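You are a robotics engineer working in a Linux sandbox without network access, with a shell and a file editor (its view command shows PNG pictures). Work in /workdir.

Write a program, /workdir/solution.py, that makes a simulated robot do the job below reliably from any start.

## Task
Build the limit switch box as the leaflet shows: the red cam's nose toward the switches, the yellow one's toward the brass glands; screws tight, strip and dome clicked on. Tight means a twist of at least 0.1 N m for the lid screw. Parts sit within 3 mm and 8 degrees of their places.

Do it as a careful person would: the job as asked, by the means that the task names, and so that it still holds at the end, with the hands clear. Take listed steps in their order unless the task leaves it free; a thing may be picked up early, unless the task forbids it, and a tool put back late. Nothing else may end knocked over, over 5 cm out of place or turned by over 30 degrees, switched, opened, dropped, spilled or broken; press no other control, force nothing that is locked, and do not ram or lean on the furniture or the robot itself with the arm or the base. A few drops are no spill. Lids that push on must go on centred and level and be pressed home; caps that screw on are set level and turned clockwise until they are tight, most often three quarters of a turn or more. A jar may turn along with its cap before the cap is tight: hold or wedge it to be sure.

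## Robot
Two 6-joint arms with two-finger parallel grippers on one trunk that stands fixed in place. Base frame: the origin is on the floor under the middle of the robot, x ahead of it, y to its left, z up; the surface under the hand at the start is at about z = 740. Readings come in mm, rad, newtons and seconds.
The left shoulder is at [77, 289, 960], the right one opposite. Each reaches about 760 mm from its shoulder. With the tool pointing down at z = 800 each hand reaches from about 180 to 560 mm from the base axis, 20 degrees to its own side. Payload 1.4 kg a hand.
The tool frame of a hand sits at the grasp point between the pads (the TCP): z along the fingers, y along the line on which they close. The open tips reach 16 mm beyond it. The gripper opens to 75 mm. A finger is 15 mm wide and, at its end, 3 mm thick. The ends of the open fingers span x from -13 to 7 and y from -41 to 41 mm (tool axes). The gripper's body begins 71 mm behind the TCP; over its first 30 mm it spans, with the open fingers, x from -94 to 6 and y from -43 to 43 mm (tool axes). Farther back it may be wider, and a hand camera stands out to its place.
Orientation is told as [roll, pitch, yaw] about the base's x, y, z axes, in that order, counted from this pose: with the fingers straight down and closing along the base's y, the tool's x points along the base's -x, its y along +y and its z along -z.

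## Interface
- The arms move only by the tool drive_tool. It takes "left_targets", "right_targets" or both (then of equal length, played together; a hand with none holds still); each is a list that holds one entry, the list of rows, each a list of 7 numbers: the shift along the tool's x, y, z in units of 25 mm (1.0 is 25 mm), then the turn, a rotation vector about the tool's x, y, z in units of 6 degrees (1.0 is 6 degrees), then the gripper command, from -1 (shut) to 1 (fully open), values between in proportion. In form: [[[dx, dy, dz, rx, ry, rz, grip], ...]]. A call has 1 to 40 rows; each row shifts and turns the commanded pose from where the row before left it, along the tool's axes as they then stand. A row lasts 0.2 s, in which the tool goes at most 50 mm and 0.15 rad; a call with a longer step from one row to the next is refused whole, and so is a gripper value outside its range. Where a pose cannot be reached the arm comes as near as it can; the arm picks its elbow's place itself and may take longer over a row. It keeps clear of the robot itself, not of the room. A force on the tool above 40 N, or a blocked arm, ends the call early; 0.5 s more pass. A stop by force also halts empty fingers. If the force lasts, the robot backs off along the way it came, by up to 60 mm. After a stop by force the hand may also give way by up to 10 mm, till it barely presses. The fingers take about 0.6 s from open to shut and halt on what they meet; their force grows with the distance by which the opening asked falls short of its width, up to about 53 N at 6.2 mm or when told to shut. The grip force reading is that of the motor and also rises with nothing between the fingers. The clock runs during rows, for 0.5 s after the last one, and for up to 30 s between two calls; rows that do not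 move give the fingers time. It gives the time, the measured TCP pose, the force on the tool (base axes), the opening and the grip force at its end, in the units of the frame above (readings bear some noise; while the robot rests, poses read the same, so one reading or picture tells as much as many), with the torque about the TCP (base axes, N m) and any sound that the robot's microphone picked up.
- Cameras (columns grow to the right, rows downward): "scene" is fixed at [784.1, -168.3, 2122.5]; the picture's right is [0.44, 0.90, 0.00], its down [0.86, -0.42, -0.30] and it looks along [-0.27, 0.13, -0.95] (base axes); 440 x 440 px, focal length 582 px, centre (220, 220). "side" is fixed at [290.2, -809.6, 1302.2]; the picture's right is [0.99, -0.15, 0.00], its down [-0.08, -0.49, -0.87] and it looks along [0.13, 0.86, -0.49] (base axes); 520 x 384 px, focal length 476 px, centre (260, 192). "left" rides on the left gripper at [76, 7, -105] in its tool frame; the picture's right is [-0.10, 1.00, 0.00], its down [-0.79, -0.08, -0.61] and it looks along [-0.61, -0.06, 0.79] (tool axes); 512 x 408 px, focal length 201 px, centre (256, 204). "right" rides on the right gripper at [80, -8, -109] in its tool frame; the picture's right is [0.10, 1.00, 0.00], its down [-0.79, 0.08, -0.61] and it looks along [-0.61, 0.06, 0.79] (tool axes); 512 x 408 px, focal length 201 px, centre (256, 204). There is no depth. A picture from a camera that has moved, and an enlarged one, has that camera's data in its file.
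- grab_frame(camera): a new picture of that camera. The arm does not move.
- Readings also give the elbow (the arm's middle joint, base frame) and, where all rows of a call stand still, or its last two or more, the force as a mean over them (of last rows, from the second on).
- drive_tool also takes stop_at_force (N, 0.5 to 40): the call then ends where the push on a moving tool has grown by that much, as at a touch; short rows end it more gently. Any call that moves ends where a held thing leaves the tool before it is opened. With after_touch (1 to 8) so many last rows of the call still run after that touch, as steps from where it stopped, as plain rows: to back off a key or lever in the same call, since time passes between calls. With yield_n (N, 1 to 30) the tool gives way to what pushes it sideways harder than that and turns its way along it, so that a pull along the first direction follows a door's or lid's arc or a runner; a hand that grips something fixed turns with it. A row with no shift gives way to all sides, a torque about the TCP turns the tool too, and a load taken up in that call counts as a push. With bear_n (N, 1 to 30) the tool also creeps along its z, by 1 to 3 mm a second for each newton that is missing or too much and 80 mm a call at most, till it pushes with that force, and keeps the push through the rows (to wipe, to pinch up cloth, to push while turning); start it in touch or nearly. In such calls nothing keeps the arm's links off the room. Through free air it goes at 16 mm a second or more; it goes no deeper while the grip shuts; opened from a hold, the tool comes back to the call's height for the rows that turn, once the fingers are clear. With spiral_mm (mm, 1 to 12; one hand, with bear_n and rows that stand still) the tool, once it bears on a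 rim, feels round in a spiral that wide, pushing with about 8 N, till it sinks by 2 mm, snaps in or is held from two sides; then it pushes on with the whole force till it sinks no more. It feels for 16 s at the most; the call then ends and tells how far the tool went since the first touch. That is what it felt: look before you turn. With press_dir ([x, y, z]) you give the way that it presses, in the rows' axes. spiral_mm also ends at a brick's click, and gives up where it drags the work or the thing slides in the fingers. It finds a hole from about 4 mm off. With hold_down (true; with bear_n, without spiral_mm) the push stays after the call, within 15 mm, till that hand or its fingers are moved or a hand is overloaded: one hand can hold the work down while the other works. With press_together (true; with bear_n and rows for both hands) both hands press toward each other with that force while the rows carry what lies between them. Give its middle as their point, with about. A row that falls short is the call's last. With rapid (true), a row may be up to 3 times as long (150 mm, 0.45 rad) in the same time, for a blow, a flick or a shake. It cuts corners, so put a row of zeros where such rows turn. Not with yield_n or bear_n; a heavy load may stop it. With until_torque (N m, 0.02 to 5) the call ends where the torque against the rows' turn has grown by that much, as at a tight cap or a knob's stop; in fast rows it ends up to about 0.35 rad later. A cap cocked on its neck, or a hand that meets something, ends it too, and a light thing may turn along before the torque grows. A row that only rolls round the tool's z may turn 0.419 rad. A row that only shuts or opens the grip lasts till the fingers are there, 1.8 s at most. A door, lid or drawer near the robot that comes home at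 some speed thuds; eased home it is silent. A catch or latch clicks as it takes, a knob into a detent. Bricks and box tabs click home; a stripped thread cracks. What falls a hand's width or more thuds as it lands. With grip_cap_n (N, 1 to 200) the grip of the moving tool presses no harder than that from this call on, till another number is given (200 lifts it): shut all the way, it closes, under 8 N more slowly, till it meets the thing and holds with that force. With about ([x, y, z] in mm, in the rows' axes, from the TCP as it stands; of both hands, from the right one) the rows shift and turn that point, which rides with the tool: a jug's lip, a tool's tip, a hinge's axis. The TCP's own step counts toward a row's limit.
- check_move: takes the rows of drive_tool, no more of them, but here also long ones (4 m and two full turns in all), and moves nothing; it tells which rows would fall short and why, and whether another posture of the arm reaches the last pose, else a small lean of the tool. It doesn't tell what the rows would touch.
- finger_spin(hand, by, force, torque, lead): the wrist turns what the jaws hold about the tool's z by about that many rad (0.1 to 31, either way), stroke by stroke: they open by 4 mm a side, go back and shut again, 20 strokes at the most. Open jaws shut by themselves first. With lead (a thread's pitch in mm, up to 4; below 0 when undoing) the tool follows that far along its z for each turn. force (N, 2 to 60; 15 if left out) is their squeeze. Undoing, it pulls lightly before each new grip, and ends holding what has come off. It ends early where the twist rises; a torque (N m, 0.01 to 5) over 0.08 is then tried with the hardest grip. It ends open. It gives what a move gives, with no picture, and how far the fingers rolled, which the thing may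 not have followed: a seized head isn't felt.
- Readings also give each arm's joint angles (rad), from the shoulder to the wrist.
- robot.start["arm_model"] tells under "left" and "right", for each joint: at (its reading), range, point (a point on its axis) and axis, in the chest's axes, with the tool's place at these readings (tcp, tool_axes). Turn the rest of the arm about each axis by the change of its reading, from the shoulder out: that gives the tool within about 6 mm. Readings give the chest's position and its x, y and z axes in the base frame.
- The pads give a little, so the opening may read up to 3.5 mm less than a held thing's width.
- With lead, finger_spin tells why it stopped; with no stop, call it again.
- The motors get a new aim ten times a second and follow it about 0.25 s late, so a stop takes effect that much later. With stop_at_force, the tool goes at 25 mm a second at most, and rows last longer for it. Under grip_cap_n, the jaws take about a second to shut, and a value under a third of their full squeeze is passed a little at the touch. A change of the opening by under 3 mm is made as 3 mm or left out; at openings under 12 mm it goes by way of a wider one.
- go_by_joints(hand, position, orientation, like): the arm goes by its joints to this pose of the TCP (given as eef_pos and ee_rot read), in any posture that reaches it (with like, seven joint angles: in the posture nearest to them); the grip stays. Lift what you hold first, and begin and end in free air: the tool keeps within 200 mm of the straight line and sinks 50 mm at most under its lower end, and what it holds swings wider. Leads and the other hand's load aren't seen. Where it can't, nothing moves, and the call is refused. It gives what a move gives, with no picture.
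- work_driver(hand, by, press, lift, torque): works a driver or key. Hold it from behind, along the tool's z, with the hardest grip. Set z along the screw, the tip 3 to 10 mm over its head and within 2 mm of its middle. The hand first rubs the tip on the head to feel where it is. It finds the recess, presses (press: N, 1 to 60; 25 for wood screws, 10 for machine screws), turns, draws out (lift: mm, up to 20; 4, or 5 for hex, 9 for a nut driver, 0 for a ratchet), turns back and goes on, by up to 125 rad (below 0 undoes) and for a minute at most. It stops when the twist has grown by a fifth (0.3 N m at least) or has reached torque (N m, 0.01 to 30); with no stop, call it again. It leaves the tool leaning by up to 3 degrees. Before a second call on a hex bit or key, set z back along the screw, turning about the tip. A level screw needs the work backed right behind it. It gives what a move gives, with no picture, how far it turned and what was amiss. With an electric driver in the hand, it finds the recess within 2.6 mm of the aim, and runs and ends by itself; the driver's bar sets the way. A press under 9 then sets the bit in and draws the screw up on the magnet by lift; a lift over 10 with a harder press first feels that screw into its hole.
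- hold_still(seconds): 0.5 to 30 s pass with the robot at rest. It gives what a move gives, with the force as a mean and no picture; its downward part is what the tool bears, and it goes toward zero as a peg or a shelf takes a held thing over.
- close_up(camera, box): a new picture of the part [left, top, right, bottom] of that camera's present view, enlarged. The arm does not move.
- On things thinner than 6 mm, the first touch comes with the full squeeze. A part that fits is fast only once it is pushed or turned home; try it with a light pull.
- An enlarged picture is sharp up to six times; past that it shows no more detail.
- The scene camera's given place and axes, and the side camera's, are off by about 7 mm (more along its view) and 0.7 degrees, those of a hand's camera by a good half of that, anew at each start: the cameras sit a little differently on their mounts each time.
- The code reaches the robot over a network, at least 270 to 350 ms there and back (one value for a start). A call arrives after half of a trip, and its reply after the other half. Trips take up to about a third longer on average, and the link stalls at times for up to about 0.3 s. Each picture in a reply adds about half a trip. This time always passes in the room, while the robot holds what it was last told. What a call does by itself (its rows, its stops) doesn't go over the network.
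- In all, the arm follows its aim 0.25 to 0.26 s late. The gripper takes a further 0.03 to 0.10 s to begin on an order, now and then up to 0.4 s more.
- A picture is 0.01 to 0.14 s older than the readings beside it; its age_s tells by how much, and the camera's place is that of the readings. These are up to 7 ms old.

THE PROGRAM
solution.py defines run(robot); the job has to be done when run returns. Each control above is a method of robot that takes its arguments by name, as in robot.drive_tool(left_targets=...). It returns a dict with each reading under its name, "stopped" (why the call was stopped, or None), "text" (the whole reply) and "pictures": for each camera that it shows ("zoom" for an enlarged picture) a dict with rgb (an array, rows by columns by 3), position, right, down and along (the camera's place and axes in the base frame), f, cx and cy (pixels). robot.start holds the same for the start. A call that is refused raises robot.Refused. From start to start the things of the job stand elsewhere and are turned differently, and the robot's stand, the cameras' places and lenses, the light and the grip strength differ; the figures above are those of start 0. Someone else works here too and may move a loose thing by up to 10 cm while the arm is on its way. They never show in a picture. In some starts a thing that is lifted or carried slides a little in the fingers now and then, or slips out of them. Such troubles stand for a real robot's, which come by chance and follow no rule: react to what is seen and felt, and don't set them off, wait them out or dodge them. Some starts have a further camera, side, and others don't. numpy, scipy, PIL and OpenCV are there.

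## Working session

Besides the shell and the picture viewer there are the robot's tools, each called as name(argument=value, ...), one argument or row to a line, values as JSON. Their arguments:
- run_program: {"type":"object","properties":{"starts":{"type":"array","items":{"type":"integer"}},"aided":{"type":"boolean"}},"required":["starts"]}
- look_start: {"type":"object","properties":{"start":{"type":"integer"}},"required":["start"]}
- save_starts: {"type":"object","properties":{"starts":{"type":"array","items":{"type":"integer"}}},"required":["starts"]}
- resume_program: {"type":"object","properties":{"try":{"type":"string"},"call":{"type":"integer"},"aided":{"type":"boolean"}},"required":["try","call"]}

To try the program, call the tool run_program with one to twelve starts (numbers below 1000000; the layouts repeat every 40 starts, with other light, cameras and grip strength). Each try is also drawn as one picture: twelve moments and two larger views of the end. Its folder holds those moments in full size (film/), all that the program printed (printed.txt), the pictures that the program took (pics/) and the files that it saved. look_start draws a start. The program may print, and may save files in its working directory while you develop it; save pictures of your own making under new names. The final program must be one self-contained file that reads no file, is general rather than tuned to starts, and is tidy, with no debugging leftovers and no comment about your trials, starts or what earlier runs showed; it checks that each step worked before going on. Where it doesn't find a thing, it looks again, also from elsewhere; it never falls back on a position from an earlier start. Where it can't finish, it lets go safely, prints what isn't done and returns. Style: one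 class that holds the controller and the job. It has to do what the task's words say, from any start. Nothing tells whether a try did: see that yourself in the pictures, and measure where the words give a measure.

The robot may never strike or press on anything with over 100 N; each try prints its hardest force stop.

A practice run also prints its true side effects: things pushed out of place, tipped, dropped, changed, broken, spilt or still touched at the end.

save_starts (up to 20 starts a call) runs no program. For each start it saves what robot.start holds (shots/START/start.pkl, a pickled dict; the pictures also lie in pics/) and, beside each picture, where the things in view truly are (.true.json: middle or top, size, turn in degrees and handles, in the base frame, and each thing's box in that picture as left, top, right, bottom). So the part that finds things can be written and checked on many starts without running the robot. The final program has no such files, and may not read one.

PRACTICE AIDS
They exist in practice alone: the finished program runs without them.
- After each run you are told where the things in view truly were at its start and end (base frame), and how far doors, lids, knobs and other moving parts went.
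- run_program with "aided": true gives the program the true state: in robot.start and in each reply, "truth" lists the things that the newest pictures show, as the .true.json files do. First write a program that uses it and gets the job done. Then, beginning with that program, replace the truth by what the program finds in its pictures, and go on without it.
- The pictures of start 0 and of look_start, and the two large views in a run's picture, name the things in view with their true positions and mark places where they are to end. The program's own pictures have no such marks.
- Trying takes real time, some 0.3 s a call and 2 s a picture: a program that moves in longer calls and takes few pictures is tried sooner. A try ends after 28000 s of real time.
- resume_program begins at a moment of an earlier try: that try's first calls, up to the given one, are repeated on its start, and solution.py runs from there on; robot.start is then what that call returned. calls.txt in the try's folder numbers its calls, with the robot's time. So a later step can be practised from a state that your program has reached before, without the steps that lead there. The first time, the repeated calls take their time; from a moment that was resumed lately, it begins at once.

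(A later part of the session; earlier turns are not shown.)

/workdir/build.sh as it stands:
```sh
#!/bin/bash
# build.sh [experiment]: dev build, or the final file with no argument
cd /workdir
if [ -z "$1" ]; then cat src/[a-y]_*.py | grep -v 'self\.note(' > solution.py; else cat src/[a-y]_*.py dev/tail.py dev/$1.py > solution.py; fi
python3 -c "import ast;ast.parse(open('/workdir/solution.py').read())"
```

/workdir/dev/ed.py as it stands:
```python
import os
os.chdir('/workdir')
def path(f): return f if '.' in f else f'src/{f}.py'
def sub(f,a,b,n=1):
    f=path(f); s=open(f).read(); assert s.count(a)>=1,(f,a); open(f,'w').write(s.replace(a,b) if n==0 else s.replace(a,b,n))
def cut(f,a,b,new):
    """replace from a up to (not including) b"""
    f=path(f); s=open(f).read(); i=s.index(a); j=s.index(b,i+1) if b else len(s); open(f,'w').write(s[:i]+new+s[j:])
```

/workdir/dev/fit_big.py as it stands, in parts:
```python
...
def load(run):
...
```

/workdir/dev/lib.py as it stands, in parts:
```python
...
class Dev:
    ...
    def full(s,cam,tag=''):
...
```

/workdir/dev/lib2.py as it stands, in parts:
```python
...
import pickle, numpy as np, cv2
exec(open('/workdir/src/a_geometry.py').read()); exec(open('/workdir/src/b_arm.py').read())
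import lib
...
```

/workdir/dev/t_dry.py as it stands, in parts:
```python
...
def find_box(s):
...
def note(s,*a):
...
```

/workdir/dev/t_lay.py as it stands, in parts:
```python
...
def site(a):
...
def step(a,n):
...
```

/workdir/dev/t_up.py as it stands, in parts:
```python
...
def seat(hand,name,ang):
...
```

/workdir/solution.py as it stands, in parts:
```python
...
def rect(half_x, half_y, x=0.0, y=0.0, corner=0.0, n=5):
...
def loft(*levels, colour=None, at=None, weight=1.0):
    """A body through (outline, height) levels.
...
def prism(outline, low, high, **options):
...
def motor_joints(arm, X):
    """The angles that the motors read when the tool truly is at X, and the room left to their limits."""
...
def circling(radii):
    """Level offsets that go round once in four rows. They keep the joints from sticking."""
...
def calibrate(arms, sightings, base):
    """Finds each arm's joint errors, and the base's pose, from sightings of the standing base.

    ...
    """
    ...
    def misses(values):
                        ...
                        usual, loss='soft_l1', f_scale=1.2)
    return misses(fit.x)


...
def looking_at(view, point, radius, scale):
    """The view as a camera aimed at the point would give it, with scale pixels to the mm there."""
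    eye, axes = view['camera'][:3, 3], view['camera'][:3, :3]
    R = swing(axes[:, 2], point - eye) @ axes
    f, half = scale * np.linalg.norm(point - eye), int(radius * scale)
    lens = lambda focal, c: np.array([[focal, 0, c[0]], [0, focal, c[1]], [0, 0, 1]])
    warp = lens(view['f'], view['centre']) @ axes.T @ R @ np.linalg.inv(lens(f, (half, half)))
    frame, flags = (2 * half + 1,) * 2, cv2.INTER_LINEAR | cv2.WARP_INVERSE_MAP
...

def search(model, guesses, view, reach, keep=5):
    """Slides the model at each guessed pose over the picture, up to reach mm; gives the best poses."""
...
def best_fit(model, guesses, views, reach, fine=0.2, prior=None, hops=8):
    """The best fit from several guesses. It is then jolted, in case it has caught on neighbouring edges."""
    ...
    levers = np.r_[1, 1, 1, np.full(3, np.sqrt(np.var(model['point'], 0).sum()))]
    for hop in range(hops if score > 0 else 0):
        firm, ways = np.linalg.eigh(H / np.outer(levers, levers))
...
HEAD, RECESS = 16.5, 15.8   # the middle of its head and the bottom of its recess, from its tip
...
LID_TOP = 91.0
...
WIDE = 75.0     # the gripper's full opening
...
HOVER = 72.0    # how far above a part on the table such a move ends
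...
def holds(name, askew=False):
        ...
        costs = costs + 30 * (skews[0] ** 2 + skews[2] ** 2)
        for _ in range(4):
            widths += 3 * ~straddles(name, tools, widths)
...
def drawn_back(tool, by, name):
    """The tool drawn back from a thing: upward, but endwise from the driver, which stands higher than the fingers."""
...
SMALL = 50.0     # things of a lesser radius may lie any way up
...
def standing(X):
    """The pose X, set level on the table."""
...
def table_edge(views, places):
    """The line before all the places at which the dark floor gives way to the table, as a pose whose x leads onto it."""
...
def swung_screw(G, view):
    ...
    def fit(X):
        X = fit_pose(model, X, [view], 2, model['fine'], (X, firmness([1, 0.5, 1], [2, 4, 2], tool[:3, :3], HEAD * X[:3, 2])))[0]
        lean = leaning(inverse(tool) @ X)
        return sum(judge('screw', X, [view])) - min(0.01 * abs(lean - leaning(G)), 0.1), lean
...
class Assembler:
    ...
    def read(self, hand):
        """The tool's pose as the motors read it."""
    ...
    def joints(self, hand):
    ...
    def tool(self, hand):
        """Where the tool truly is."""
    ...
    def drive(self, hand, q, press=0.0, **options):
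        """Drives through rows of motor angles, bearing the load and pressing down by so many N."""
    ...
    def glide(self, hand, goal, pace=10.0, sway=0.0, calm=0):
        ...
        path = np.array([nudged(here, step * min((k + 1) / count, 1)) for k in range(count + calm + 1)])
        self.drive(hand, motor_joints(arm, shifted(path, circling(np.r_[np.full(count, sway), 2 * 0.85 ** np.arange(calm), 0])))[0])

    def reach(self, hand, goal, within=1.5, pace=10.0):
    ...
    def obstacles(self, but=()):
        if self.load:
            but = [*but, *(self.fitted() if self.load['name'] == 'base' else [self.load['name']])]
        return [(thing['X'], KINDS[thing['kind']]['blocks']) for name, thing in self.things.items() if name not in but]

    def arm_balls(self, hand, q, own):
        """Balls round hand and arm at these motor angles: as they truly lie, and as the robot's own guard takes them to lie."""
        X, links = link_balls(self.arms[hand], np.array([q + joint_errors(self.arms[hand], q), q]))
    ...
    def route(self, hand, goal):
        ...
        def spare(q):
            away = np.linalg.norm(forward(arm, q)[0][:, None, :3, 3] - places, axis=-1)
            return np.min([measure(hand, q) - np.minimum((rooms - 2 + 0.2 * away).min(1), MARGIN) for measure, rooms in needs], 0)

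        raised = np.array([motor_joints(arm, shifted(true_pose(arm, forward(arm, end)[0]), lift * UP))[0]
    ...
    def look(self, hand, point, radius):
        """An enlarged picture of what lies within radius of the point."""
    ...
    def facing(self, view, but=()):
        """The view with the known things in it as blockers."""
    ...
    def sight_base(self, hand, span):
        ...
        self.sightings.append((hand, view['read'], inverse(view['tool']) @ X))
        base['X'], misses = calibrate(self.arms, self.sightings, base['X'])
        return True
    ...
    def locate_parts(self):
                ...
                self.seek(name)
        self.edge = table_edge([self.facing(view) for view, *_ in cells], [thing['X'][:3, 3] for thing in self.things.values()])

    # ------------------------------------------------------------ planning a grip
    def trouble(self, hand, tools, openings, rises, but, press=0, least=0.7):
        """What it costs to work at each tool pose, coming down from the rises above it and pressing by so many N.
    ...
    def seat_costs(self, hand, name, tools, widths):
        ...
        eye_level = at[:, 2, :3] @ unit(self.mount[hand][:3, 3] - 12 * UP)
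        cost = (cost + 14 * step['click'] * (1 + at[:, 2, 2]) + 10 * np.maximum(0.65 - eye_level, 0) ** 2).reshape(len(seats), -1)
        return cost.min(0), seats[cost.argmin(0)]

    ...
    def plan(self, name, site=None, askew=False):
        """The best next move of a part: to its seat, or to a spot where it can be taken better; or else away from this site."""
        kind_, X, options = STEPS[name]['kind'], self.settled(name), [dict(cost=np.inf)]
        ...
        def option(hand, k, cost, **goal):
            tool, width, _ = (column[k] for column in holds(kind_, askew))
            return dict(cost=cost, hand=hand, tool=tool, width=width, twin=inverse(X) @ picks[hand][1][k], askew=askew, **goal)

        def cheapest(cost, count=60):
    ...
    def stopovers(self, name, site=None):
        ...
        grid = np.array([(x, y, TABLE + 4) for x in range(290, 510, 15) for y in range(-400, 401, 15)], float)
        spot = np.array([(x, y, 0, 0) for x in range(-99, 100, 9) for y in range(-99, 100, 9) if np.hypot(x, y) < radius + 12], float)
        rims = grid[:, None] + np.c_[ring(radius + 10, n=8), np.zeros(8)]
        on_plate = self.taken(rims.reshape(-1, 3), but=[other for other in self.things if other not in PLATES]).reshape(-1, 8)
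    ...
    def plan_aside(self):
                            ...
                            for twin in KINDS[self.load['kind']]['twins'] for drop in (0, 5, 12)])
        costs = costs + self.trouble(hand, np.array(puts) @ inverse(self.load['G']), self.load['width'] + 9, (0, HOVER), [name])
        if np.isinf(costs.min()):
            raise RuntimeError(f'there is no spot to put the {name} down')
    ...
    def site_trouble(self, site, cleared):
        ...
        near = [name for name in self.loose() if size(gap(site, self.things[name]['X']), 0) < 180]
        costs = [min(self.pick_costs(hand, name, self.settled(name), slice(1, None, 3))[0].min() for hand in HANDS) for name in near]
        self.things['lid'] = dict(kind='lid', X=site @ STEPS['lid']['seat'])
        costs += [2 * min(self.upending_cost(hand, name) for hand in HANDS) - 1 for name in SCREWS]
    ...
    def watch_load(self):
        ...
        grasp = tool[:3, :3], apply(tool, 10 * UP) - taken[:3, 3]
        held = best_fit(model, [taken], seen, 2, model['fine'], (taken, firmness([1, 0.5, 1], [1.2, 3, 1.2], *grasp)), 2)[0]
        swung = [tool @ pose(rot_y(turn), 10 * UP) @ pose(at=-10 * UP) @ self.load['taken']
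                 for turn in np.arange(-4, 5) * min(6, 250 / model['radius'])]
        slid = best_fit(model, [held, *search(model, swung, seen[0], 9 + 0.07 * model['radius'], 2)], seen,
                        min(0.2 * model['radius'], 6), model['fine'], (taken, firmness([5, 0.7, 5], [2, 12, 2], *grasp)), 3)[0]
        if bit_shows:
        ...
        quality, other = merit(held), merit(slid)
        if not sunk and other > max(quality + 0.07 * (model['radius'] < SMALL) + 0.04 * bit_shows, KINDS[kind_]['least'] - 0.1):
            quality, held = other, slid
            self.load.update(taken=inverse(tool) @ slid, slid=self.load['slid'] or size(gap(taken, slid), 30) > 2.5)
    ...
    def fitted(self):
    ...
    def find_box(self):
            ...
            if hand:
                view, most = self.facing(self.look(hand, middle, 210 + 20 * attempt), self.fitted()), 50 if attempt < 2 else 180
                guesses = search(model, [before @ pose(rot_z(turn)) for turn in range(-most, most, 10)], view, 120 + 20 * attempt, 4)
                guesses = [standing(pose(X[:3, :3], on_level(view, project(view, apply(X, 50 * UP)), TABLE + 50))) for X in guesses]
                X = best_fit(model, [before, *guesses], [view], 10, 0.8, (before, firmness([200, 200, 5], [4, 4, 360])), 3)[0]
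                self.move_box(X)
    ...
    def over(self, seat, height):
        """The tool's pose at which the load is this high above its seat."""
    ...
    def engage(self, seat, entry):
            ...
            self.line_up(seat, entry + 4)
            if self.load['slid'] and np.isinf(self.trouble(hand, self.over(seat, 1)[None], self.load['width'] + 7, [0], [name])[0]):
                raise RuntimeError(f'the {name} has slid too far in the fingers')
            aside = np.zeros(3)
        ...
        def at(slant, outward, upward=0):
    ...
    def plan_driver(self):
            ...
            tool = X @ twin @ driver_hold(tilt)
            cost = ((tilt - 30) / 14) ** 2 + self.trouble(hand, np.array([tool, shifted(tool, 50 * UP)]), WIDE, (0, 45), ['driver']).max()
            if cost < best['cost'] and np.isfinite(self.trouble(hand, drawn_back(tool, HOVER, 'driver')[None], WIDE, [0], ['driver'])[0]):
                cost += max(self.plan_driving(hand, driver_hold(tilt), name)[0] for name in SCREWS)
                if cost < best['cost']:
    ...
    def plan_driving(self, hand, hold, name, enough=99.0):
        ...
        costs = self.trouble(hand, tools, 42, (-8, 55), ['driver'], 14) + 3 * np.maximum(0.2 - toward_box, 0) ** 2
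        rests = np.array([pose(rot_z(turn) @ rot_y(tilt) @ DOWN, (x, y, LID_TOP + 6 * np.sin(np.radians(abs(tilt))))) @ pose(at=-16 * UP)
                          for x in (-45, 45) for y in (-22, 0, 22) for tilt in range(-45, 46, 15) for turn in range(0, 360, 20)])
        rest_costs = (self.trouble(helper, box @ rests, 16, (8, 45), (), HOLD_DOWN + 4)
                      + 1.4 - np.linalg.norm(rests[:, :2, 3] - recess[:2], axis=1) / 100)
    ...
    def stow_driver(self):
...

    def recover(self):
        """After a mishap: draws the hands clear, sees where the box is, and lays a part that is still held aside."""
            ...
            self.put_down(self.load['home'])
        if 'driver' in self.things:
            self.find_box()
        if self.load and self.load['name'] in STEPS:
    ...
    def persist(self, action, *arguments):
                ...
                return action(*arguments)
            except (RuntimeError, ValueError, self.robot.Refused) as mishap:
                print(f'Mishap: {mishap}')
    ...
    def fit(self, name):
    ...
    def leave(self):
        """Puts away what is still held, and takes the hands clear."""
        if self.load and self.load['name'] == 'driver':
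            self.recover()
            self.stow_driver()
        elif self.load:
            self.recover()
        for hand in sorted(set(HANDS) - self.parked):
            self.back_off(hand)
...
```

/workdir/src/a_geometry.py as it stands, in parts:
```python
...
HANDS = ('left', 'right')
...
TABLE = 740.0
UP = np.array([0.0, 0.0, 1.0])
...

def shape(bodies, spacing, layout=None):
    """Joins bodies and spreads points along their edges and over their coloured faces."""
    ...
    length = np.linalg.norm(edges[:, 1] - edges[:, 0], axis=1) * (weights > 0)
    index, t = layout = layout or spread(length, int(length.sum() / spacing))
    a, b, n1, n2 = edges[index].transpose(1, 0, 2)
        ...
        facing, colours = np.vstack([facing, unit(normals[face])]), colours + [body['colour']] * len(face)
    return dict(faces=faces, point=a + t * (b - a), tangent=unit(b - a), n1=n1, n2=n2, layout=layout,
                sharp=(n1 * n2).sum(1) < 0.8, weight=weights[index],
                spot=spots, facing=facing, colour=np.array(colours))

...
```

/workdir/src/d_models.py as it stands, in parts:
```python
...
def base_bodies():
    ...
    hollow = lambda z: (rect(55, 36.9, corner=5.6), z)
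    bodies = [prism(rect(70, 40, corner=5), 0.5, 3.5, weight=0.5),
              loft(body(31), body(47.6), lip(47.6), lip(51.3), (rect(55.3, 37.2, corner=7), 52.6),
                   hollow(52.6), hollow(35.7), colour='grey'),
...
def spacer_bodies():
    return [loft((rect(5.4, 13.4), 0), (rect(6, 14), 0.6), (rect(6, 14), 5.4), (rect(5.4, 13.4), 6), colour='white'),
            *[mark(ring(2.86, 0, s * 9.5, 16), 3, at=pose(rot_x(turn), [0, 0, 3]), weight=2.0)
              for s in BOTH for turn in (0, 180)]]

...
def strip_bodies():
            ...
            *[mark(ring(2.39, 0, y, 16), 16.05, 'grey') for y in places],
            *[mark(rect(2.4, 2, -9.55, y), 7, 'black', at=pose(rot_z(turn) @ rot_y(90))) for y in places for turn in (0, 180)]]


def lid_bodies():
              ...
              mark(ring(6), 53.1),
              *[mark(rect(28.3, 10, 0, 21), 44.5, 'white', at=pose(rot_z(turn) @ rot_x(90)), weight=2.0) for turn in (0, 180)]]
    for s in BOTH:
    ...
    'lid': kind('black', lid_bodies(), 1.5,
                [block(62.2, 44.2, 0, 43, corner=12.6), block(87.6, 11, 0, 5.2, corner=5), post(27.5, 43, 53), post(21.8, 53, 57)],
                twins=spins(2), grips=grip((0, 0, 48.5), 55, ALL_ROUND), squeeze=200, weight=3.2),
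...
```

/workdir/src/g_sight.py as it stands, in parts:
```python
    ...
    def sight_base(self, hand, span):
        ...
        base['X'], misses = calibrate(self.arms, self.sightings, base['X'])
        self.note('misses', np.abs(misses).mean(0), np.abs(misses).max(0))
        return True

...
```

```bash
cd /workdir/dev; cp -r ../src ../bak/pre_tidy; cat > e_tmp.py <<'E'
from ed import *
s=open('src/a_geometry.py').read()
doc='''"""Builds a limit switch box from its parts, with two arms and the cameras on their hands.

Every thing has an edge model that is fitted to close-up pictures. Sightings of the base from many postures
give the errors of the joints. Each part is then picked up, seen in the fingers together with the box, worked
down its guides and looked at in its seat. One hand holds the lid down while the other tightens the screws
with the electric driver. Lengths are in mm, forces in N.
"""
'''
open('src/a_geometry.py','w').write(doc+s)
sub('a_geometry','def shape(bodies, spacing, layout=None):','def shape(bodies, spacing):')
sub('a_geometry','index, t = layout = layout or spread(','index, t = spread(')
sub('a_geometry','''n2=n2, layout=layout,
                sharp=(n1 * n2).sum(1) < 0.8, weight=weights[index],
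                spot=spots,''','''n2=n2, sharp=(n1 * n2).sum(1) < 0.8,
                weight=weights[index], spot=spots,''')
sub('b_arm','    return misses(fit.x)\n','    return misses(fit.x)[0]\n')
sub('b_arm','"""Finds each arm\'s joint errors, and the base\'s pose, from sightings of the standing base.','"""Sets each arm\'s joint errors, and returns the base\'s pose, from sightings of the standing base.')
sub('g_sight',"base['X'], misses = calibrate(","base['X'] = calibrate(")
sub('g_sight',"        self.note('misses', np.abs(misses).mean(0), np.abs(misses).max(0))\n","")
sub('c_search','for hop in range','for _ in range')
sub('c_search','''    lens = lambda focal, c: np.array([[focal, 0, c[0]], [0, focal, c[1]], [0, 0, 1]])
''','')
sub('c_search','''to the mm there."""
''','''to the mm there."""
    def lens(focal, centre):
        return np.array([[focal, 0, centre[0]], [0, focal, centre[1]], [0, 0, 1]])

''')
sub('d_models',"rot_y(90))) for y in places for turn in (0, 180)]]","rot_y(90)))\n              for y in places for turn in (0, 180)]]")
sub('d_models',"weight=2.0) for turn in (0, 180)]]","weight=2.0)\n                for turn in (0, 180)]]")
sub('d_models',"corner=5), post(27.5, 43, 53), post(21.8, 53, 57)],","corner=5),\n                 post(27.5, 43, 53), post(21.8, 53, 57)],")
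sub('e_tfind',"""        X = fit_pose(model, X, [view], 2, model['fine'], (X, firmness([1, 0.5, 1], [2, 4, 2], tool[:3, :3], HEAD * X[:3, 2])))[0]
""","""        prior = X, firmness([1, 0.5, 1], [2, 4, 2], tool[:3, :3], HEAD * X[:3, 2])
        X = fit_pose(model, X, [view], 2, model['fine'], prior)[0]
""")
sub('f_robot',"""        self.drive(hand, motor_joints(arm, shifted(path, circling(np.r_[np.full(count, sway), 2 * 0.85 ** np.arange(calm), 0])))[0])
""","""        radii = np.r_[np.full(count, sway), 2 * 0.85 ** np.arange(calm), 0]
        self.drive(hand, motor_joints(arm, shifted(path, circling(radii)))[0])
""")
sub('f_robot',"as they truly lie, and as the robot's own guard takes them to lie.","as they truly lie, and as the robot's own guard sees them.")
sub('f_robot',"MARGIN) for measure, rooms in needs], 0)","MARGIN)\n                           for measure, rooms in needs], 0)")
sub('h_survey',"""        self.edge = table_edge([self.facing(view) for view, *_ in cells], [thing['X'][:3, 3] for thing in self.things.values()])
""","""        places = [thing['X'][:3, 3] for thing in self.things.values()]
        self.edge = table_edge([self.facing(view) for view, *_ in cells], places)
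""")
sub('i_plan',"""        cost = (cost + 14 * step['click'] * (1 + at[:, 2, 2]) + 10 * np.maximum(0.65 - eye_level, 0) ** 2).reshape(len(seats), -1)
""","""        cost += 14 * step['click'] * (1 + at[:, 2, 2]) + 10 * np.maximum(0.65 - eye_level, 0) ** 2
        cost = cost.reshape(len(seats), -1)
""")
sub('i_plan',"The best next move of a part: to its seat, or to a spot where it can be taken better; or else away from this site.","The best next move of a part: to its seat, to a spot where it can be taken better, or away from this site.")
sub('i_plan',"""            return dict(cost=cost, hand=hand, tool=tool, width=width, twin=inverse(X) @ picks[hand][1][k], askew=askew, **goal)
""","""            twin = inverse(X) @ picks[hand][1][k]
            return dict(cost=cost, hand=hand, tool=tool, width=width, twin=twin, askew=askew, **goal)
""")
sub('i_plan',"""        spot = np.array([(x, y, 0, 0) for x in range(-99, 100, 9) for y in range(-99, 100, 9) if np.hypot(x, y) < radius + 12], float)
""","""        steps = np.arange(-99.0, 100, 9)
        spot = np.array([(x, y, 0, 0) for x in steps for y in steps if np.hypot(x, y) < radius + 12])
""")
sub('i_plan',"""        costs = costs + self.trouble(hand, np.array(puts) @ inverse(self.load['G']), self.load['width'] + 9, (0, HOVER), [name])
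""","""        tools = np.array(puts) @ inverse(self.load['G'])
        costs = costs + self.trouble(hand, tools, self.load['width'] + 9, (0, HOVER), [name])
""")
sub('i_plan',".min() for hand in HANDS) for name in near]",".min() for hand in HANDS)\n                 for name in near]")
sub('j_handle',"""        held = best_fit(model, [taken], seen, 2, model['fine'], (taken, firmness([1, 0.5, 1], [1.2, 3, 1.2], *grasp)), 2)[0]
""","""        tight, loose = firmness([1, 0.5, 1], [1.2, 3, 1.2], *grasp), firmness([5, 0.7, 5], [2, 12, 2], *grasp)
        held = best_fit(model, [taken], seen, 2, model['fine'], (taken, tight), 2)[0]
""")
sub('j_handle',"(taken, firmness([5, 0.7, 5], [2, 12, 2], *grasp)), 3)[0]","(taken, loose), 3)[0]")
sub('j_handle',"""        if not sunk and other > max(quality + 0.07 * (model['radius'] < SMALL) + 0.04 * bit_shows, KINDS[kind_]['least'] - 0.1):
""","""        doubt = 0.07 * (model['radius'] < SMALL) + 0.04 * bit_shows
        if not sunk and other > max(quality + doubt, KINDS[kind_]['least'] - 0.1):
""")
sub('j_handle',"""                view, most = self.facing(self.look(hand, middle, 210 + 20 * attempt), self.fitted()), 50 if attempt < 2 else 180
                guesses = search(model, [before @ pose(rot_z(turn)) for turn in range(-most, most, 10)], view, 120 + 20 * attempt, 4)
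                guesses = [standing(pose(X[:3, :3], on_level(view, project(view, apply(X, 50 * UP)), TABLE + 50))) for X in guesses]
""","""                view = self.facing(self.look(hand, middle, 210 + 20 * attempt), self.fitted())
                turns = range(-50, 50, 10) if attempt < 2 else range(-180, 180, 10)
                guesses = [standing(pose(X[:3, :3], on_level(view, project(view, apply(X, 50 * UP)), TABLE + 50)))
                           for X in search(model, [before @ pose(rot_z(turn)) for turn in turns], view, 120 + 20 * attempt, 4)]
""")
sub('j_handle',"""            if self.load['slid'] and np.isinf(self.trouble(hand, self.over(seat, 1)[None], self.load['width'] + 7, [0], [name])[0]):
""","""            seated = self.over(seat, 1)[None]
            if self.load['slid'] and np.isinf(self.trouble(hand, seated, self.load['width'] + 7, [0], [name])[0]):
""")
sub('k_screw',"""            cost = ((tilt - 30) / 14) ** 2 + self.trouble(hand, np.array([tool, shifted(tool, 50 * UP)]), WIDE, (0, 45), ['driver']).max()
            if cost < best['cost'] and np.isfinite(self.trouble(hand, drawn_back(tool, HOVER, 'driver')[None], WIDE, [0], ['driver'])[0]):
""","""            lifted, short = shifted(tool, 50 * UP), drawn_back(tool, HOVER, 'driver')
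            cost = ((tilt - 30) / 14) ** 2 + self.trouble(hand, np.array([tool, lifted]), WIDE, (0, 45), ['driver']).max()
            if cost < best['cost'] and np.isfinite(self.trouble(hand, short[None], WIDE, [0], ['driver'])[0]):
""")
sub('k_screw',"""        rests = np.array([pose(rot_z(turn) @ rot_y(tilt) @ DOWN, (x, y, LID_TOP + 6 * np.sin(np.radians(abs(tilt))))) @ pose(at=-16 * UP)
                          for x in (-45, 45) for y in (-22, 0, 22) for tilt in range(-45, 46, 15) for turn in range(0, 360, 20)])
""","""        tips = [pose(rot_z(turn) @ rot_y(tilt) @ DOWN, (x, y, LID_TOP + 6 * np.sin(np.radians(abs(tilt)))))
                for x in (-45, 45) for y in (-22, 0, 22) for tilt in range(-45, 46, 15) for turn in range(0, 360, 20)]
        rests = np.array(tips) @ pose(at=-16 * UP)
""")
E
python3 e_tmp.py; cd ..; ./build.sh; awk 'length>126' solution.py; python3 /tmp/unused.py; sed -n 1,119p src/d_models.py
```

```text
                           for X in search(model, [before @ pose(rot_z(turn)) for turn in turns], view, 120 + 20 * attempt, 4)]
unused def run
unused def __init__
wish {'q'}
[]


# ---------------------------------------------------------------- what things look like
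# Each thing stands upright on z = 0 in its own frame. The base's frame has the shaft on its z axis,
# the pins toward -x and the glands toward -y.

def base_bodies():
    body = lambda z: (rect(62.1, 44.1, corner=12.3), z)
    lip = lambda z: (rect(57.5, 39.4, corner=8.4), z)
    hollow = lambda z: (rect(55, 36.9, corner=5.6), z)
    bodies = [prism(rect(70, 40, corner=5), 0.5, 3.5, weight=0.5),
              loft(body(31), body(47.6), lip(47.6), lip(51.3), (rect(55.3, 37.2, corner=7), 52.6),
                   hollow(52.6), hollow(35.7), colour='grey'),
              prism(rect(9.5, 15.8, -33), 35.7, 39), turned((9, 35.7), (9, 39.5), colour='brass'),
              loft((rect(4, 4), 39.5), (rect(4, 4), 109.2), (rect(2.83, 2.83), 113)),
              loft((rect(10.4, 28.3, 35), 35.7), (rect(10.4, 28.3, 35), 43.3), (rect(9, 26.3, 35), 43.3),
                   (rect(7.5, 24.5, 35), 42), (rect(7.5, 24.5, 35), 39))]
    for s in BOTH:
        bodies += [prism(rect(12.75, 11, s * 74.75, corner=5), 36, 47.06), mark(ring(2.86, s * 78), 47.06),
                   turned((1.44, 39), (1.44, 68.5), (0.64, 70), x=-35, y=s * 9.5, n=12),
                   prism(ring(6.5, n=6)[:, ::-1][::-1], 44.1, 49.1, colour='brass', at=pose(rot_x(90), [s * 24, 0, 38.5]))]
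    return bodies


def switch_bodies():
    return [prism(rect(8, 14, 2), 0.6, 9.4, colour='blue'),
            turned((2.24, 2.5), (2.24, 7.5), x=15.15, y=9, n=16, colour='grey'),
            prism(rect(1, 2, 11, -2), 3.2, 6.8, colour='red'),
            prism(np.array([(10, -12), (10.5, -12), (14.3, 7.2), (13.8, 7.2)]), 2.5, 7.5),
            *[prism(rect(2.5, 2.36, -8.5, y), 4.8, 5.2, colour='brass') for y in (-9, 0, 9)],
            *[mark(ring(1.85, 0, s * 9.5, 16), 5, at=pose(rot_x(turn), [0, 0, 5])) for s in BOTH for turn in (0, 180)]]


def spacer_bodies():
    return [loft((rect(5.4, 13.4), 0), (rect(6, 14), 0.6), (rect(6, 14), 5.4), (rect(5.4, 13.4), 6), colour='white'),
            *[mark(ring(2.86, 0, s * 9.5, 16), 3, at=pose(rot_x(turn), [0, 0, 3]), weight=2.0)
              for s in BOTH for turn in (0, 180)]]


CAM_RAYS = np.array([rot_z(turn)[:2, 0] for turn in (-37.7, -14.1, 0, 14.1, 37.7, *np.linspace(45, 315, 25))])
CAM_RIM = CAM_RAYS * np.r_[11.5, 16.5, 17.2, 16.5, np.full(26, 11.5)][:, None]


def cam_bodies(colour):
    """The square hole has its wider mouth below."""
    square, inset = CAM_RAYS / np.abs(CAM_RAYS).max(1, keepdims=True), CAM_RIM - 0.6 * CAM_RAYS
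    return [loft((4.35 * square, 8), (4.35 * square, 1), (5.3 * square, 0), (inset, 0), (CAM_RIM, 0.6), (CAM_RIM, 15.4),
                 (inset, 16), (4.72 * square, 16), (4.35 * square, 15.6), (4.35 * square, 8), colour=colour)]


def strip_bodies():
    places = 8 * (np.arange(6) - 2.5)
    return [loft((rect(6, 23), 0), (rect(7, 24), 1), (rect(7, 24), 14.8), (rect(6, 23), 16), colour='green'),
            *[mark(ring(2.39, 0, y, 16), 16.05, 'grey') for y in places],
            *[mark(rect(2.4, 2, -9.55, y), 7, 'black', at=pose(rot_z(turn) @ rot_y(90)))
              for y in places for turn in (0, 180)]]


def lid_bodies():
    bodies = [prism(rect(62.2, 44.2, corner=12.6), 0, 40.5, colour='black'),
              turned((28, 43), (27, 53), n=48), turned((21.8, 53), (21.8, 56), (21, 57), (20, 57), (20, 53.1), n=48),
              mark(ring(6), 53.1),
              *[mark(rect(28.3, 10, 0, 21), 44.5, 'white', at=pose(rot_z(turn) @ rot_x(90)), weight=2.0)
                for turn in (0, 180)]]
    for s in BOTH:
        bodies += [prism(rect(13.8, 11, s * 73.8, corner=5.2), 0.3, 5.15), mark(ring(3, s * 78), 5.15, weight=2.0)]
    return bodies


def screw_bodies():
    return [turned((1.9, 0), (2.93, 1.5), (2.93, 15), (5.42, 15), (5.42, 17.9), (4.36, 19.05), colour='grey'),
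            mark(ring(2.9, n=16), 19.05, weight=0.5)]


def drum_bodies():
    arc = ring(1, n=48)[np.arange(-6, 7)]
    return [turned((19, 0.3), (19, 22), n=48, colour='yellow'), mark(rect(17, 3.45), 24.1, 'black', weight=2.0),
            *[prism(s * np.r_[19.15 * arc, 18 * arc[::-1]], 4.8, 20.6, colour='red') for s in BOTH]]


def dome_bodies():
    return [turned((24.5, 0), (24.5, 2.5), n=48) | dict(clear=True),
            turned((24.45, 2.5), (24.4, 27.1), n=48, colour='glass') | dict(clear=True)]


def driver_bodies():
    """The tip is at z = 0, and the bar that sets its way lies along x."""
    end = [(5.2, 0.06), (3, 0.8), (0.8, 3), (0, 6)]
    levels = [(inset, 112 + z) for inset, z in end] + [(inset, 220 - z) for inset, z in end[::-1]]
    return [loft(*[(rect(21 - inset, 21 - inset, corner=6 - inset), z) for inset, z in levels], colour='orange'),
            turned((1, -0.4), (3, 6), (3, 12), n=16, weight=5.0), turned((3, 12), (3, 24), (3.3, 26), (3.3, 86), n=16),
            turned((6.2, 86), (14.5, 94), (14.5, 112)), prism(rect(31, 4), 98.5, 107, weight=0.0),
            *[mark(rect(13, 32, 0, 158), 21, 'black', at=pose(rot_z(turn) @ rot_x(90))) for turn in (0, 180)]]


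def stand_bodies():
    return [prism(rect(35, 52.7), 0, 70, colour='plate'), mark(ring(5.5), 70, weight=3.0)]


def plate_bodies(half_x, half_y):
    return [prism(rect(half_x, half_y, corner=5), 0, 8, colour='plate'),
            *[mark(ring(3.7, a * (half_x - 7), b * (half_y - 7), 12), 9.5, weight=2.0) for a in BOTH for b in BOTH]]


def finger_bodies(opening):
    """The two fingers in the tool's frame."""
    levels = [(-72, 5.1, 4.8, 21.9, -43.3), (-33.4, 5.9, 1.8, 7.4, -10.2), (-7.6, 6.5, 0, 2.4, 15), (-6.6, 5.5, 0, 2, 16)]
    return [loft(*[(rect((front - back) / 2, (outer - inner) / 2, (front + back) / 2, s * (opening + outer + inner) / 2), z)
                   for back, front, inner, outer, z in levels]) for s in BOTH]


UPRIGHT = np.eye(3)


def grip(centre, width, headings=(90,), rise=0, cost=0.0):
    """Ways to pinch a part: the point between the pads, the line on which they close, its width there, and a cost."""
    return [(np.array(centre, float), rot_z(turn) @ rot_y(-rise) @ [1, 0, 0], width, cost) for turn in headings]
```

```bash
cd /workdir/dev; cat > e_tmp.py <<'E'
from ed import *
cut('d_models',"    body = lambda z:","              prism(rect(9.5, 15.8, -33)","""    body, lip, hollow = rect(62.1, 44.1, corner=12.3), rect(57.5, 39.4, corner=8.4), rect(55, 36.9, corner=5.6)
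    bodies = [prism(rect(70, 40, corner=5), 0.5, 3.5, weight=0.5),
              loft((body, 31), (body, 47.6), (lip, 47.6), (lip, 51.3), (rect(55.3, 37.2, corner=7), 52.6),
                   (hollow, 52.6), (hollow, 35.7), colour='grey'),
""")
sub('j_handle',"""                turns = range(-50, 50, 10) if attempt < 2 else range(-180, 180, 10)
""","""                most = 50 if attempt < 2 else 180
                guesses = [before @ pose(rot_z(turn)) for turn in range(-most, most, 10)]
""")
sub('j_handle',"search(model, [before @ pose(rot_z(turn)) for turn in turns], view,","search(model, guesses, view,")
sub('m_job',"def recover(self):","def recover(self, look=True):")
sub('m_job',"        if 'driver' in self.things:\n            self.find_box()","        if look and 'driver' in self.things:\n            self.find_box()")
sub('m_job',"""        if self.load and self.load['name'] == 'driver':
            self.recover()
            self.stow_driver()
        elif self.load:
            self.recover()
""","""        if self.load:
            self.recover(look=False)
        if self.load and self.load['name'] == 'driver':
            self.stow_driver()
""")
sub('m_job',"except (RuntimeError, ValueError, self.robot.Refused)","except (RuntimeError, ValueError, cv2.error, self.robot.Refused)")
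E
python3 e_tmp.py; cd ..; ./build.sh; export OMP_NUM_THREADS=1 OPENBLAS_NUM_THREADS=1; cd dev; (python3 t_dry.py 5 6 > /tmp/d1.txt 2>&1 & python3 t_dry.py 7 8 > /tmp/d2.txt 2>&1; wait); cut -c1-200 /tmp/d1.txt /tmp/d2.txt | tail -40; cd ..; ./build.sh; mkdir -p bak/046; cp src/*.py solution.py bak/046/; grep -c "note" solution.py
```

```text
5 cells21 [31.8>3.7 360,-50 drum] [31.8>0.8 370,-40 ] The box is built. vant [64, 0] calls 409 1140s cpu 64s
6 cells21 [10.2>0.6 390,-30 ] The box is built. vant [62, 0] calls 389 1078s cpu 37s
7 cells21 [30.8>0.5 370,30 ] The box is built. vant [62, 0] calls 386 1075s cpu 33s
8 cells21 [16.4>0.9 370,-50 ] The box is built. vant [66, 0] calls 432 1176s cpu 46s
0
```

run_program(
  starts=[117,118,119,120,121,122,123,124,125,126,127,128],
)

```text
start 117: the simulator could not run this start; take another

start 118: the program ran to its end; ended at 2018 s after 944 calls; force stops 0; side effects: none; picture: runs/046_start118/film.png
truly, at the start (base frame, mm): switch box base middle [393.0, -106.0, 796.0], turned -74.0 degrees; micro switch middle [548.0, 259.0, 753.0], turned -87.0 degrees; micro switch middle [481.0, 165.0, 754.0], turned -87.0 degrees; switch spacer middle [528.0, 22.0, 743.0], turned -72.0 degrees; red cam middle [557.0, 170.0, 756.0], turned -27.0 degrees; yellow cam middle [609.0, -61.0, 748.0], turned 126.0 degrees; switch box lid middle [621.0, -371.0, 776.0], turned -21.0 degrees; beacon drum middle [470.0, -475.0, 752.0], turned -50.0 degrees; terminal strip middle [376.0, 88.0, 748.0], turned 140.0 degrees; lid screw middle [450.0, 69.0, 744.0], turned -138.0 degrees; clear dome middle [484.0, -283.0, 763.0], turned -33.0 degrees; electric cross screwdriver middle [672.0, 200.0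, 899.0], turned -94.0 degrees
truly, at the end (base frame, mm): switch box base middle [377.0, -34.0, 796.0], turned -153.0 degrees; micro switch middle [406.0, -21.0, 801.0], turned -153.0 degrees; micro switch middle [406.0, -22.0, 785.0], turned -153.0 degrees; switch spacer middle [409.0, -20.0, 793.0], turned 27.0 degrees; red cam middle [381.0, -35.0, 788.0], turned 27.0 degrees; yellow cam middle [376.0, -33.0, 804.0], turned 118.0 degrees; switch box lid middle [377.0, -36.0, 816.0], turned 27.0 degrees; beacon drum middle [378.0, -37.0, 853.0], turned -153.0 degrees; terminal strip middle [347.0, -52.0, 788.0], turned 27.0 degrees; lid screw middle [308.0, -72.0, 788.0], turned 104.0 degrees; lid screw middle [447.0, -1.0, 788.0], turned -36.0 degrees; clear dome middle [377.0, -36.0, 856.0], turned 179.0 degrees
truly, parts that move: way bar (green end pushed in: it drives in; red: o slides from -5 (shut) to 5 (open) mm: 5 at the start, 5 to 5 on the way, 5 at the end; electric cross screwdriver shaft turns from 0 (shut) to 360 (open) degrees: 0 at the start, -3865.9 to 0 on the way, -3865.9 at the end
Mishap: the driver missed the head of the second screw
The box is built.

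start 119: the simulator could not run this start; take another

start 120: the simulator could not run this start; take another

start 121: the program ran to its end; ended at 1797 s after 834 calls; force stops 0; side effects: none; picture: runs/046_start121/film.png
truly, at the start (base frame, mm): switch box base middle [440.0, 34.0, 796.0], turned 177.0 degrees; micro switch middle [344.0, 359.0, 757.0], turned -106.0 degrees; micro switch middle [378.0, 284.0, 753.0], turned -96.0 degrees; switch spacer middle [339.0, 117.0, 743.0], turned -87.0 degrees; red cam middle [255.0, 314.0, 748.0], turned -84.0 degrees; yellow cam middle [489.0, 257.0, 748.0], turned -59.0 degrees; switch box lid middle [522.0, -235.0, 775.0], turned 4.0 degrees; beacon drum middle [431.0, -139.0, 760.0], turned -72.0 degrees; terminal strip middle [410.0, 374.0, 756.0], turned -46.0 degrees; lid screw middle [303.0, 33.0, 744.0], turned -149.0 degrees; lid screw middle [237.0, 42.0, 744.0], turned -163.0 degrees; clear dome middle [315.0, -259.0, 755.0], turned 124.0 degrees; electric cross screwdriver middle [525.0, 348.0, 899.0], turned -87.0 degrees; way bar (green end pushed in: it drives in; red: o middle [520.0, 348.0, 848.0], slid to 5.0 (shut -5.0, open 5.0); electric cross screwdriver shaft middle [525.0, 348.0, 795.0], turned to 0.0 degrees (shut 0.0, open 360.0)
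truly, at the end (base frame, mm): switch box base middle [421.0, 51.0, 796.0], turned -139.0 degrees; micro switch middle [447.0, 70.0, 785.0], turned -140.0 degrees; micro switch middle [447.0, 69.0, 801.0], turned -140.0 degrees; switch spacer middle [449.0, 72.0, 793.0], turned 40.0 degrees; red cam middle [425.0, 51.0, 788.0], turned 40.0 degrees; yellow cam middle [421.0, 51.0, 804.0], turned 131.0 degrees; switch box lid middle [423.0, 49.0, 816.0], turned 41.0 degrees; beacon drum middle [423.0, 49.0, 853.0], turned -139.0 degrees; terminal strip middle [396.0, 26.0, 788.0], turned 40.0 degrees; lid screw middle [364.0, -2.0, 788.0], turned 103.0 degrees; lid screw middle [482.0, 100.0, 788.0], turned -169.0 degrees; clear dome middle [423.0, 49.0, 856.0], turned 25.0 degrees; electric cross screwdriver middle [523.0, 350.0, 899.0], turned -87.0 degrees; way bar (green end pushed in: it drives in; red: o middle [519.0, 349.0, 848.0], slid to 5.0 (shut -5.0, open 5.0)
truly, parts that move: way bar (green end pushed in: it drives in; red: o slides from -5 (shut) to 5 (open) mm: 5 at the start, 5 to 5 on the way, 5 at the end; electric cross screwdriver shaft turns from 0 (shut) to 360 (open) degrees: 0 at the start, -3855.7 to 0 on the way, -3855.7 at the end
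The box is built.

start 122: the simulator could not run this start; take another

start 123: the simulator could not run this start; take another

start 124: the simulator could not run this start; take another

start 125: the simulator could not run this start; take another

start 126: the simulator could not run this start; take another

start 127: the simulator could not run this start; take another

start 128: the program ran to its end; ended at 1942 s after 915 calls; force stops 0; side effects: none; picture: runs/046_start128/film.png
truly, at the start (base frame, mm): switch box base middle [451.0, -66.0, 796.0], turned 175.0 degrees; micro switch middle [447.0, 114.0, 753.0], turned -73.0 degrees; micro switch middle [386.0, 84.0, 754.0], turned -86.0 degrees; switch spacer middle [424.0, 316.0, 743.0], turned 131.0 degrees; red cam middle [429.0, 167.0, 756.0], turned -178.0 degrees; yellow cam middle [613.0, 25.0, 748.0], turned -21.0 degrees; switch box lid middle [509.0, -469.0, 774.0], turned 26.0 degrees; beacon drum middle [388.0, -187.0, 752.0], turned 15.0 degrees; terminal strip middle [674.0, 167.0, 748.0], turned -127.0 degrees; lid screw middle [267.0, -407.0, 744.0], turned 75.0 degrees; clear dome middle [279.0, -236.0, 755.0], turned 173.0 degrees; electric cross screwdriver middle [579.0, 119.0, 899.0], turned -95.0 degrees; way bar (green end pushed in: it drives in; red: o middle [574.0, 119.0, 848.0], slid to 5.0 (shut -5.0, open 5.0)
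truly, at the end (base frame, mm): switch box base middle [372.0, -49.0, 796.0], turned -157.0 degrees; micro switch middle [402.0, -40.0, 801.0], turned -157.0 degrees; micro switch middle [402.0, -40.0, 785.0], turned -157.0 degrees; switch spacer middle [405.0, -38.0, 793.0], turned 23.0 degrees; red cam middle [375.0, -51.0, 788.0], turned 23.0 degrees; yellow cam middle [372.0, -49.0, 804.0], turned 113.0 degrees; switch box lid middle [373.0, -52.0, 816.0], turned 23.0 degrees; beacon drum middle [372.0, -52.0, 853.0], turned -157.0 degrees; terminal strip middle [341.0, -66.0, 788.0], turned 23.0 degrees; lid screw middle [445.0, -21.0, 788.0], turned -65.0 degrees; lid screw middle [301.0, -83.0, 788.0], turned 83.0 degrees; clear dome middle [373.0, -52.0, 856.0], turned 164.0 degrees
truly, parts that move: way bar (green end pushed in: it drives in; red: o slides from -5 (shut) to 5 (open) mm: 5 at the start, 5 to 5 on the way, 5 at the end; electric cross screwdriver shaft turns from 0 (shut) to 360 (open) degrees: 0 at the start, -3870.9 to 0 on the way, -3870.9 at the end
The box is built.
```

```bash
cd /workdir; ls -d runs/046*; for d in runs/046*; do echo $d $(ls $d | tr '\n' ' ') $(wc -l < $d/calls.txt 2>/dev/null); done; df -h /workdir /tmp | cat; free -m; du -sh runs | cat
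```

```text
runs/046_start117
runs/046_start118
runs/046_start119
runs/046_start120
runs/046_start121
runs/046_start122
runs/046_start123
runs/046_start124
runs/046_start125
runs/046_start126
runs/046_start127
runs/046_start128
runs/046_start117 pics printed.txt solution.py
runs/046_start118 calls.txt film film.png pics printed.txt solution.py 944
runs/046_start119 pics printed.txt solution.py
runs/046_start120 pics printed.txt solution.py
runs/046_start121 calls.txt film film.png pics printed.txt solution.py 834
runs/046_start122 pics printed.txt solution.py
runs/046_start123 pics printed.txt solution.py
runs/046_start124 pics printed.txt solution.py
runs/046_start125 pics printed.txt solution.py
runs/046_start126 pics printed.txt solution.py
runs/046_start127 pics printed.txt solution.py
runs/046_start128 calls.txt film film.png pics printed.txt solution.py 915
Filesystem      Size  Used Avail Use% Mounted on
/dev/vda        252G   22G   60G  27% /
/dev/vda        252G   22G   60G  27% /
               total        used        free      shared  buff/cache   available
Mem:            3984         431        2787          13        1039        3553
Swap:              0           0           0
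20G	runsbash: runs/046_start117/calls.txt: No such file or directory
bash: runs/046_start119/calls.txt: No such file or directory
bash: runs/046_start120/calls.txt: No such file or directory
bash: runs/046_start122/calls.txt: No such file or directory
bash: runs/046_start123/calls.txt: No such file or directory
bash: runs/046_start124/calls.txt: No such file or directory
bash: runs/046_start125/calls.txt: No such file or directory
bash: runs/046_start126/calls.txt: No such file or directory
bash: runs/046_start127/calls.txt: No such file or directory
```

View /workdir/runs/046_start118/film.png

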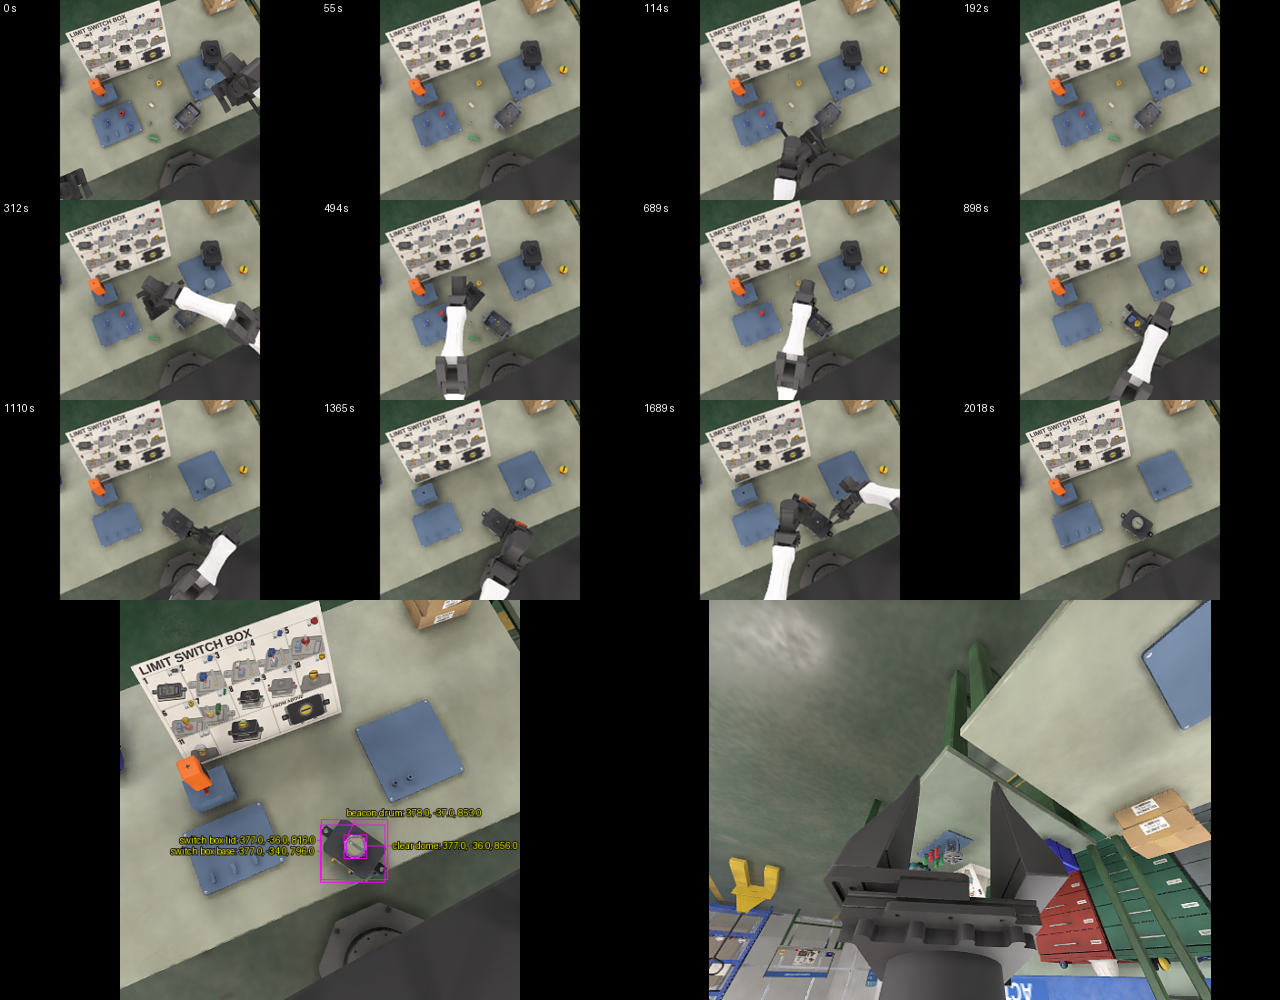

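```bash
cd /workdir/runs; for d in 046*; do echo $d n=$(ls $d/pics | wc -l) last=$(ls $d/pics | sort -n | tail -1) first_t=$(stat -c %y $d/solution.py | cut -c12-19) last_t=$(stat -c %y $d/pics/$(ls -t $d/pics | head -1) | cut -c12-19) printed_t=$(stat -c %y $d/printed.txt | cut -c12-19); cat $d/printed.txt | tail -8 | cut -c1-250; done; for d in 042*; do [ -f $d/calls.txt ] || (echo $d; tail -2 $d/log.txt | cut -c1-200; tail -3 $d/printed.txt); done
```

```text
046_start117 n=154 last=171_zoom.png first_t=13:08:46 last_t=00:00:00 printed_t=13:08:47
046_start118 n=860 last=1008_zoom.png first_t=13:09:09 last_t=00:00:00 printed_t=14:38:12
Mishap: the driver missed the head of the second screw
The box is built.
046_start119 n=132 last=145_zoom.png first_t=13:09:36 last_t=00:00:00 printed_t=13:09:37
046_start120 n=140 last=153_zoom.png first_t=13:09:36 last_t=00:00:00 printed_t=13:09:36
046_start121 n=768 last=896_zoom.png first_t=13:09:09 last_t=00:00:00 printed_t=14:20:20
The box is built.
046_start122 n=144 last=158_zoom.png first_t=13:09:08 last_t=00:00:00 printed_t=13:09:09
046_start123 n=152 last=174_zoom.png first_t=13:08:45 last_t=00:00:00 printed_t=13:08:45
046_start124 n=140 last=151_zoom.png first_t=13:09:35 last_t=00:00:00 printed_t=13:09:36
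046_start125 n=160 last=176_zoom.png first_t=13:08:46 last_t=00:00:00 printed_t=13:08:46
046_start126 n=148 last=161_zoom.png first_t=13:09:09 last_t=00:00:00 printed_t=13:09:09
046_start127 n=140 last=152_zoom.png first_t=13:09:35 last_t=00:00:00 printed_t=13:09:35
046_start128 n=816 last=980_zoom.png first_t=13:08:46 last_t=00:00:00 printed_t=14:25:05
The box is built.
042_start80
[125 217s cpu17] inspect dome 0.83 [ 441.84 -131.94  755.54] 91.58 12.62
[125 217s cpu17] candidates strip [(0.84, array([277.,  22.]))]
042_start90
[117 218s cpu13] flat tube plate 0.76 [ 486.12 -382.26  738.4 ] -5.2
[117 218s cpu14] candidates lid [(1.35, array([ 541., -390.])), (0.32, array([192.,  14.])), (0.29, array([214., 276.])), (0.27, array([ 192., -270.])), (0.1, array([ 525., -461.]))]
042_start92
[74 143s cpu11] inspect driver in its stand 1.09 [509.05 221.45 850.91] 0.25 0.17
[74 143s cpu11] STATE find_the_driver
```

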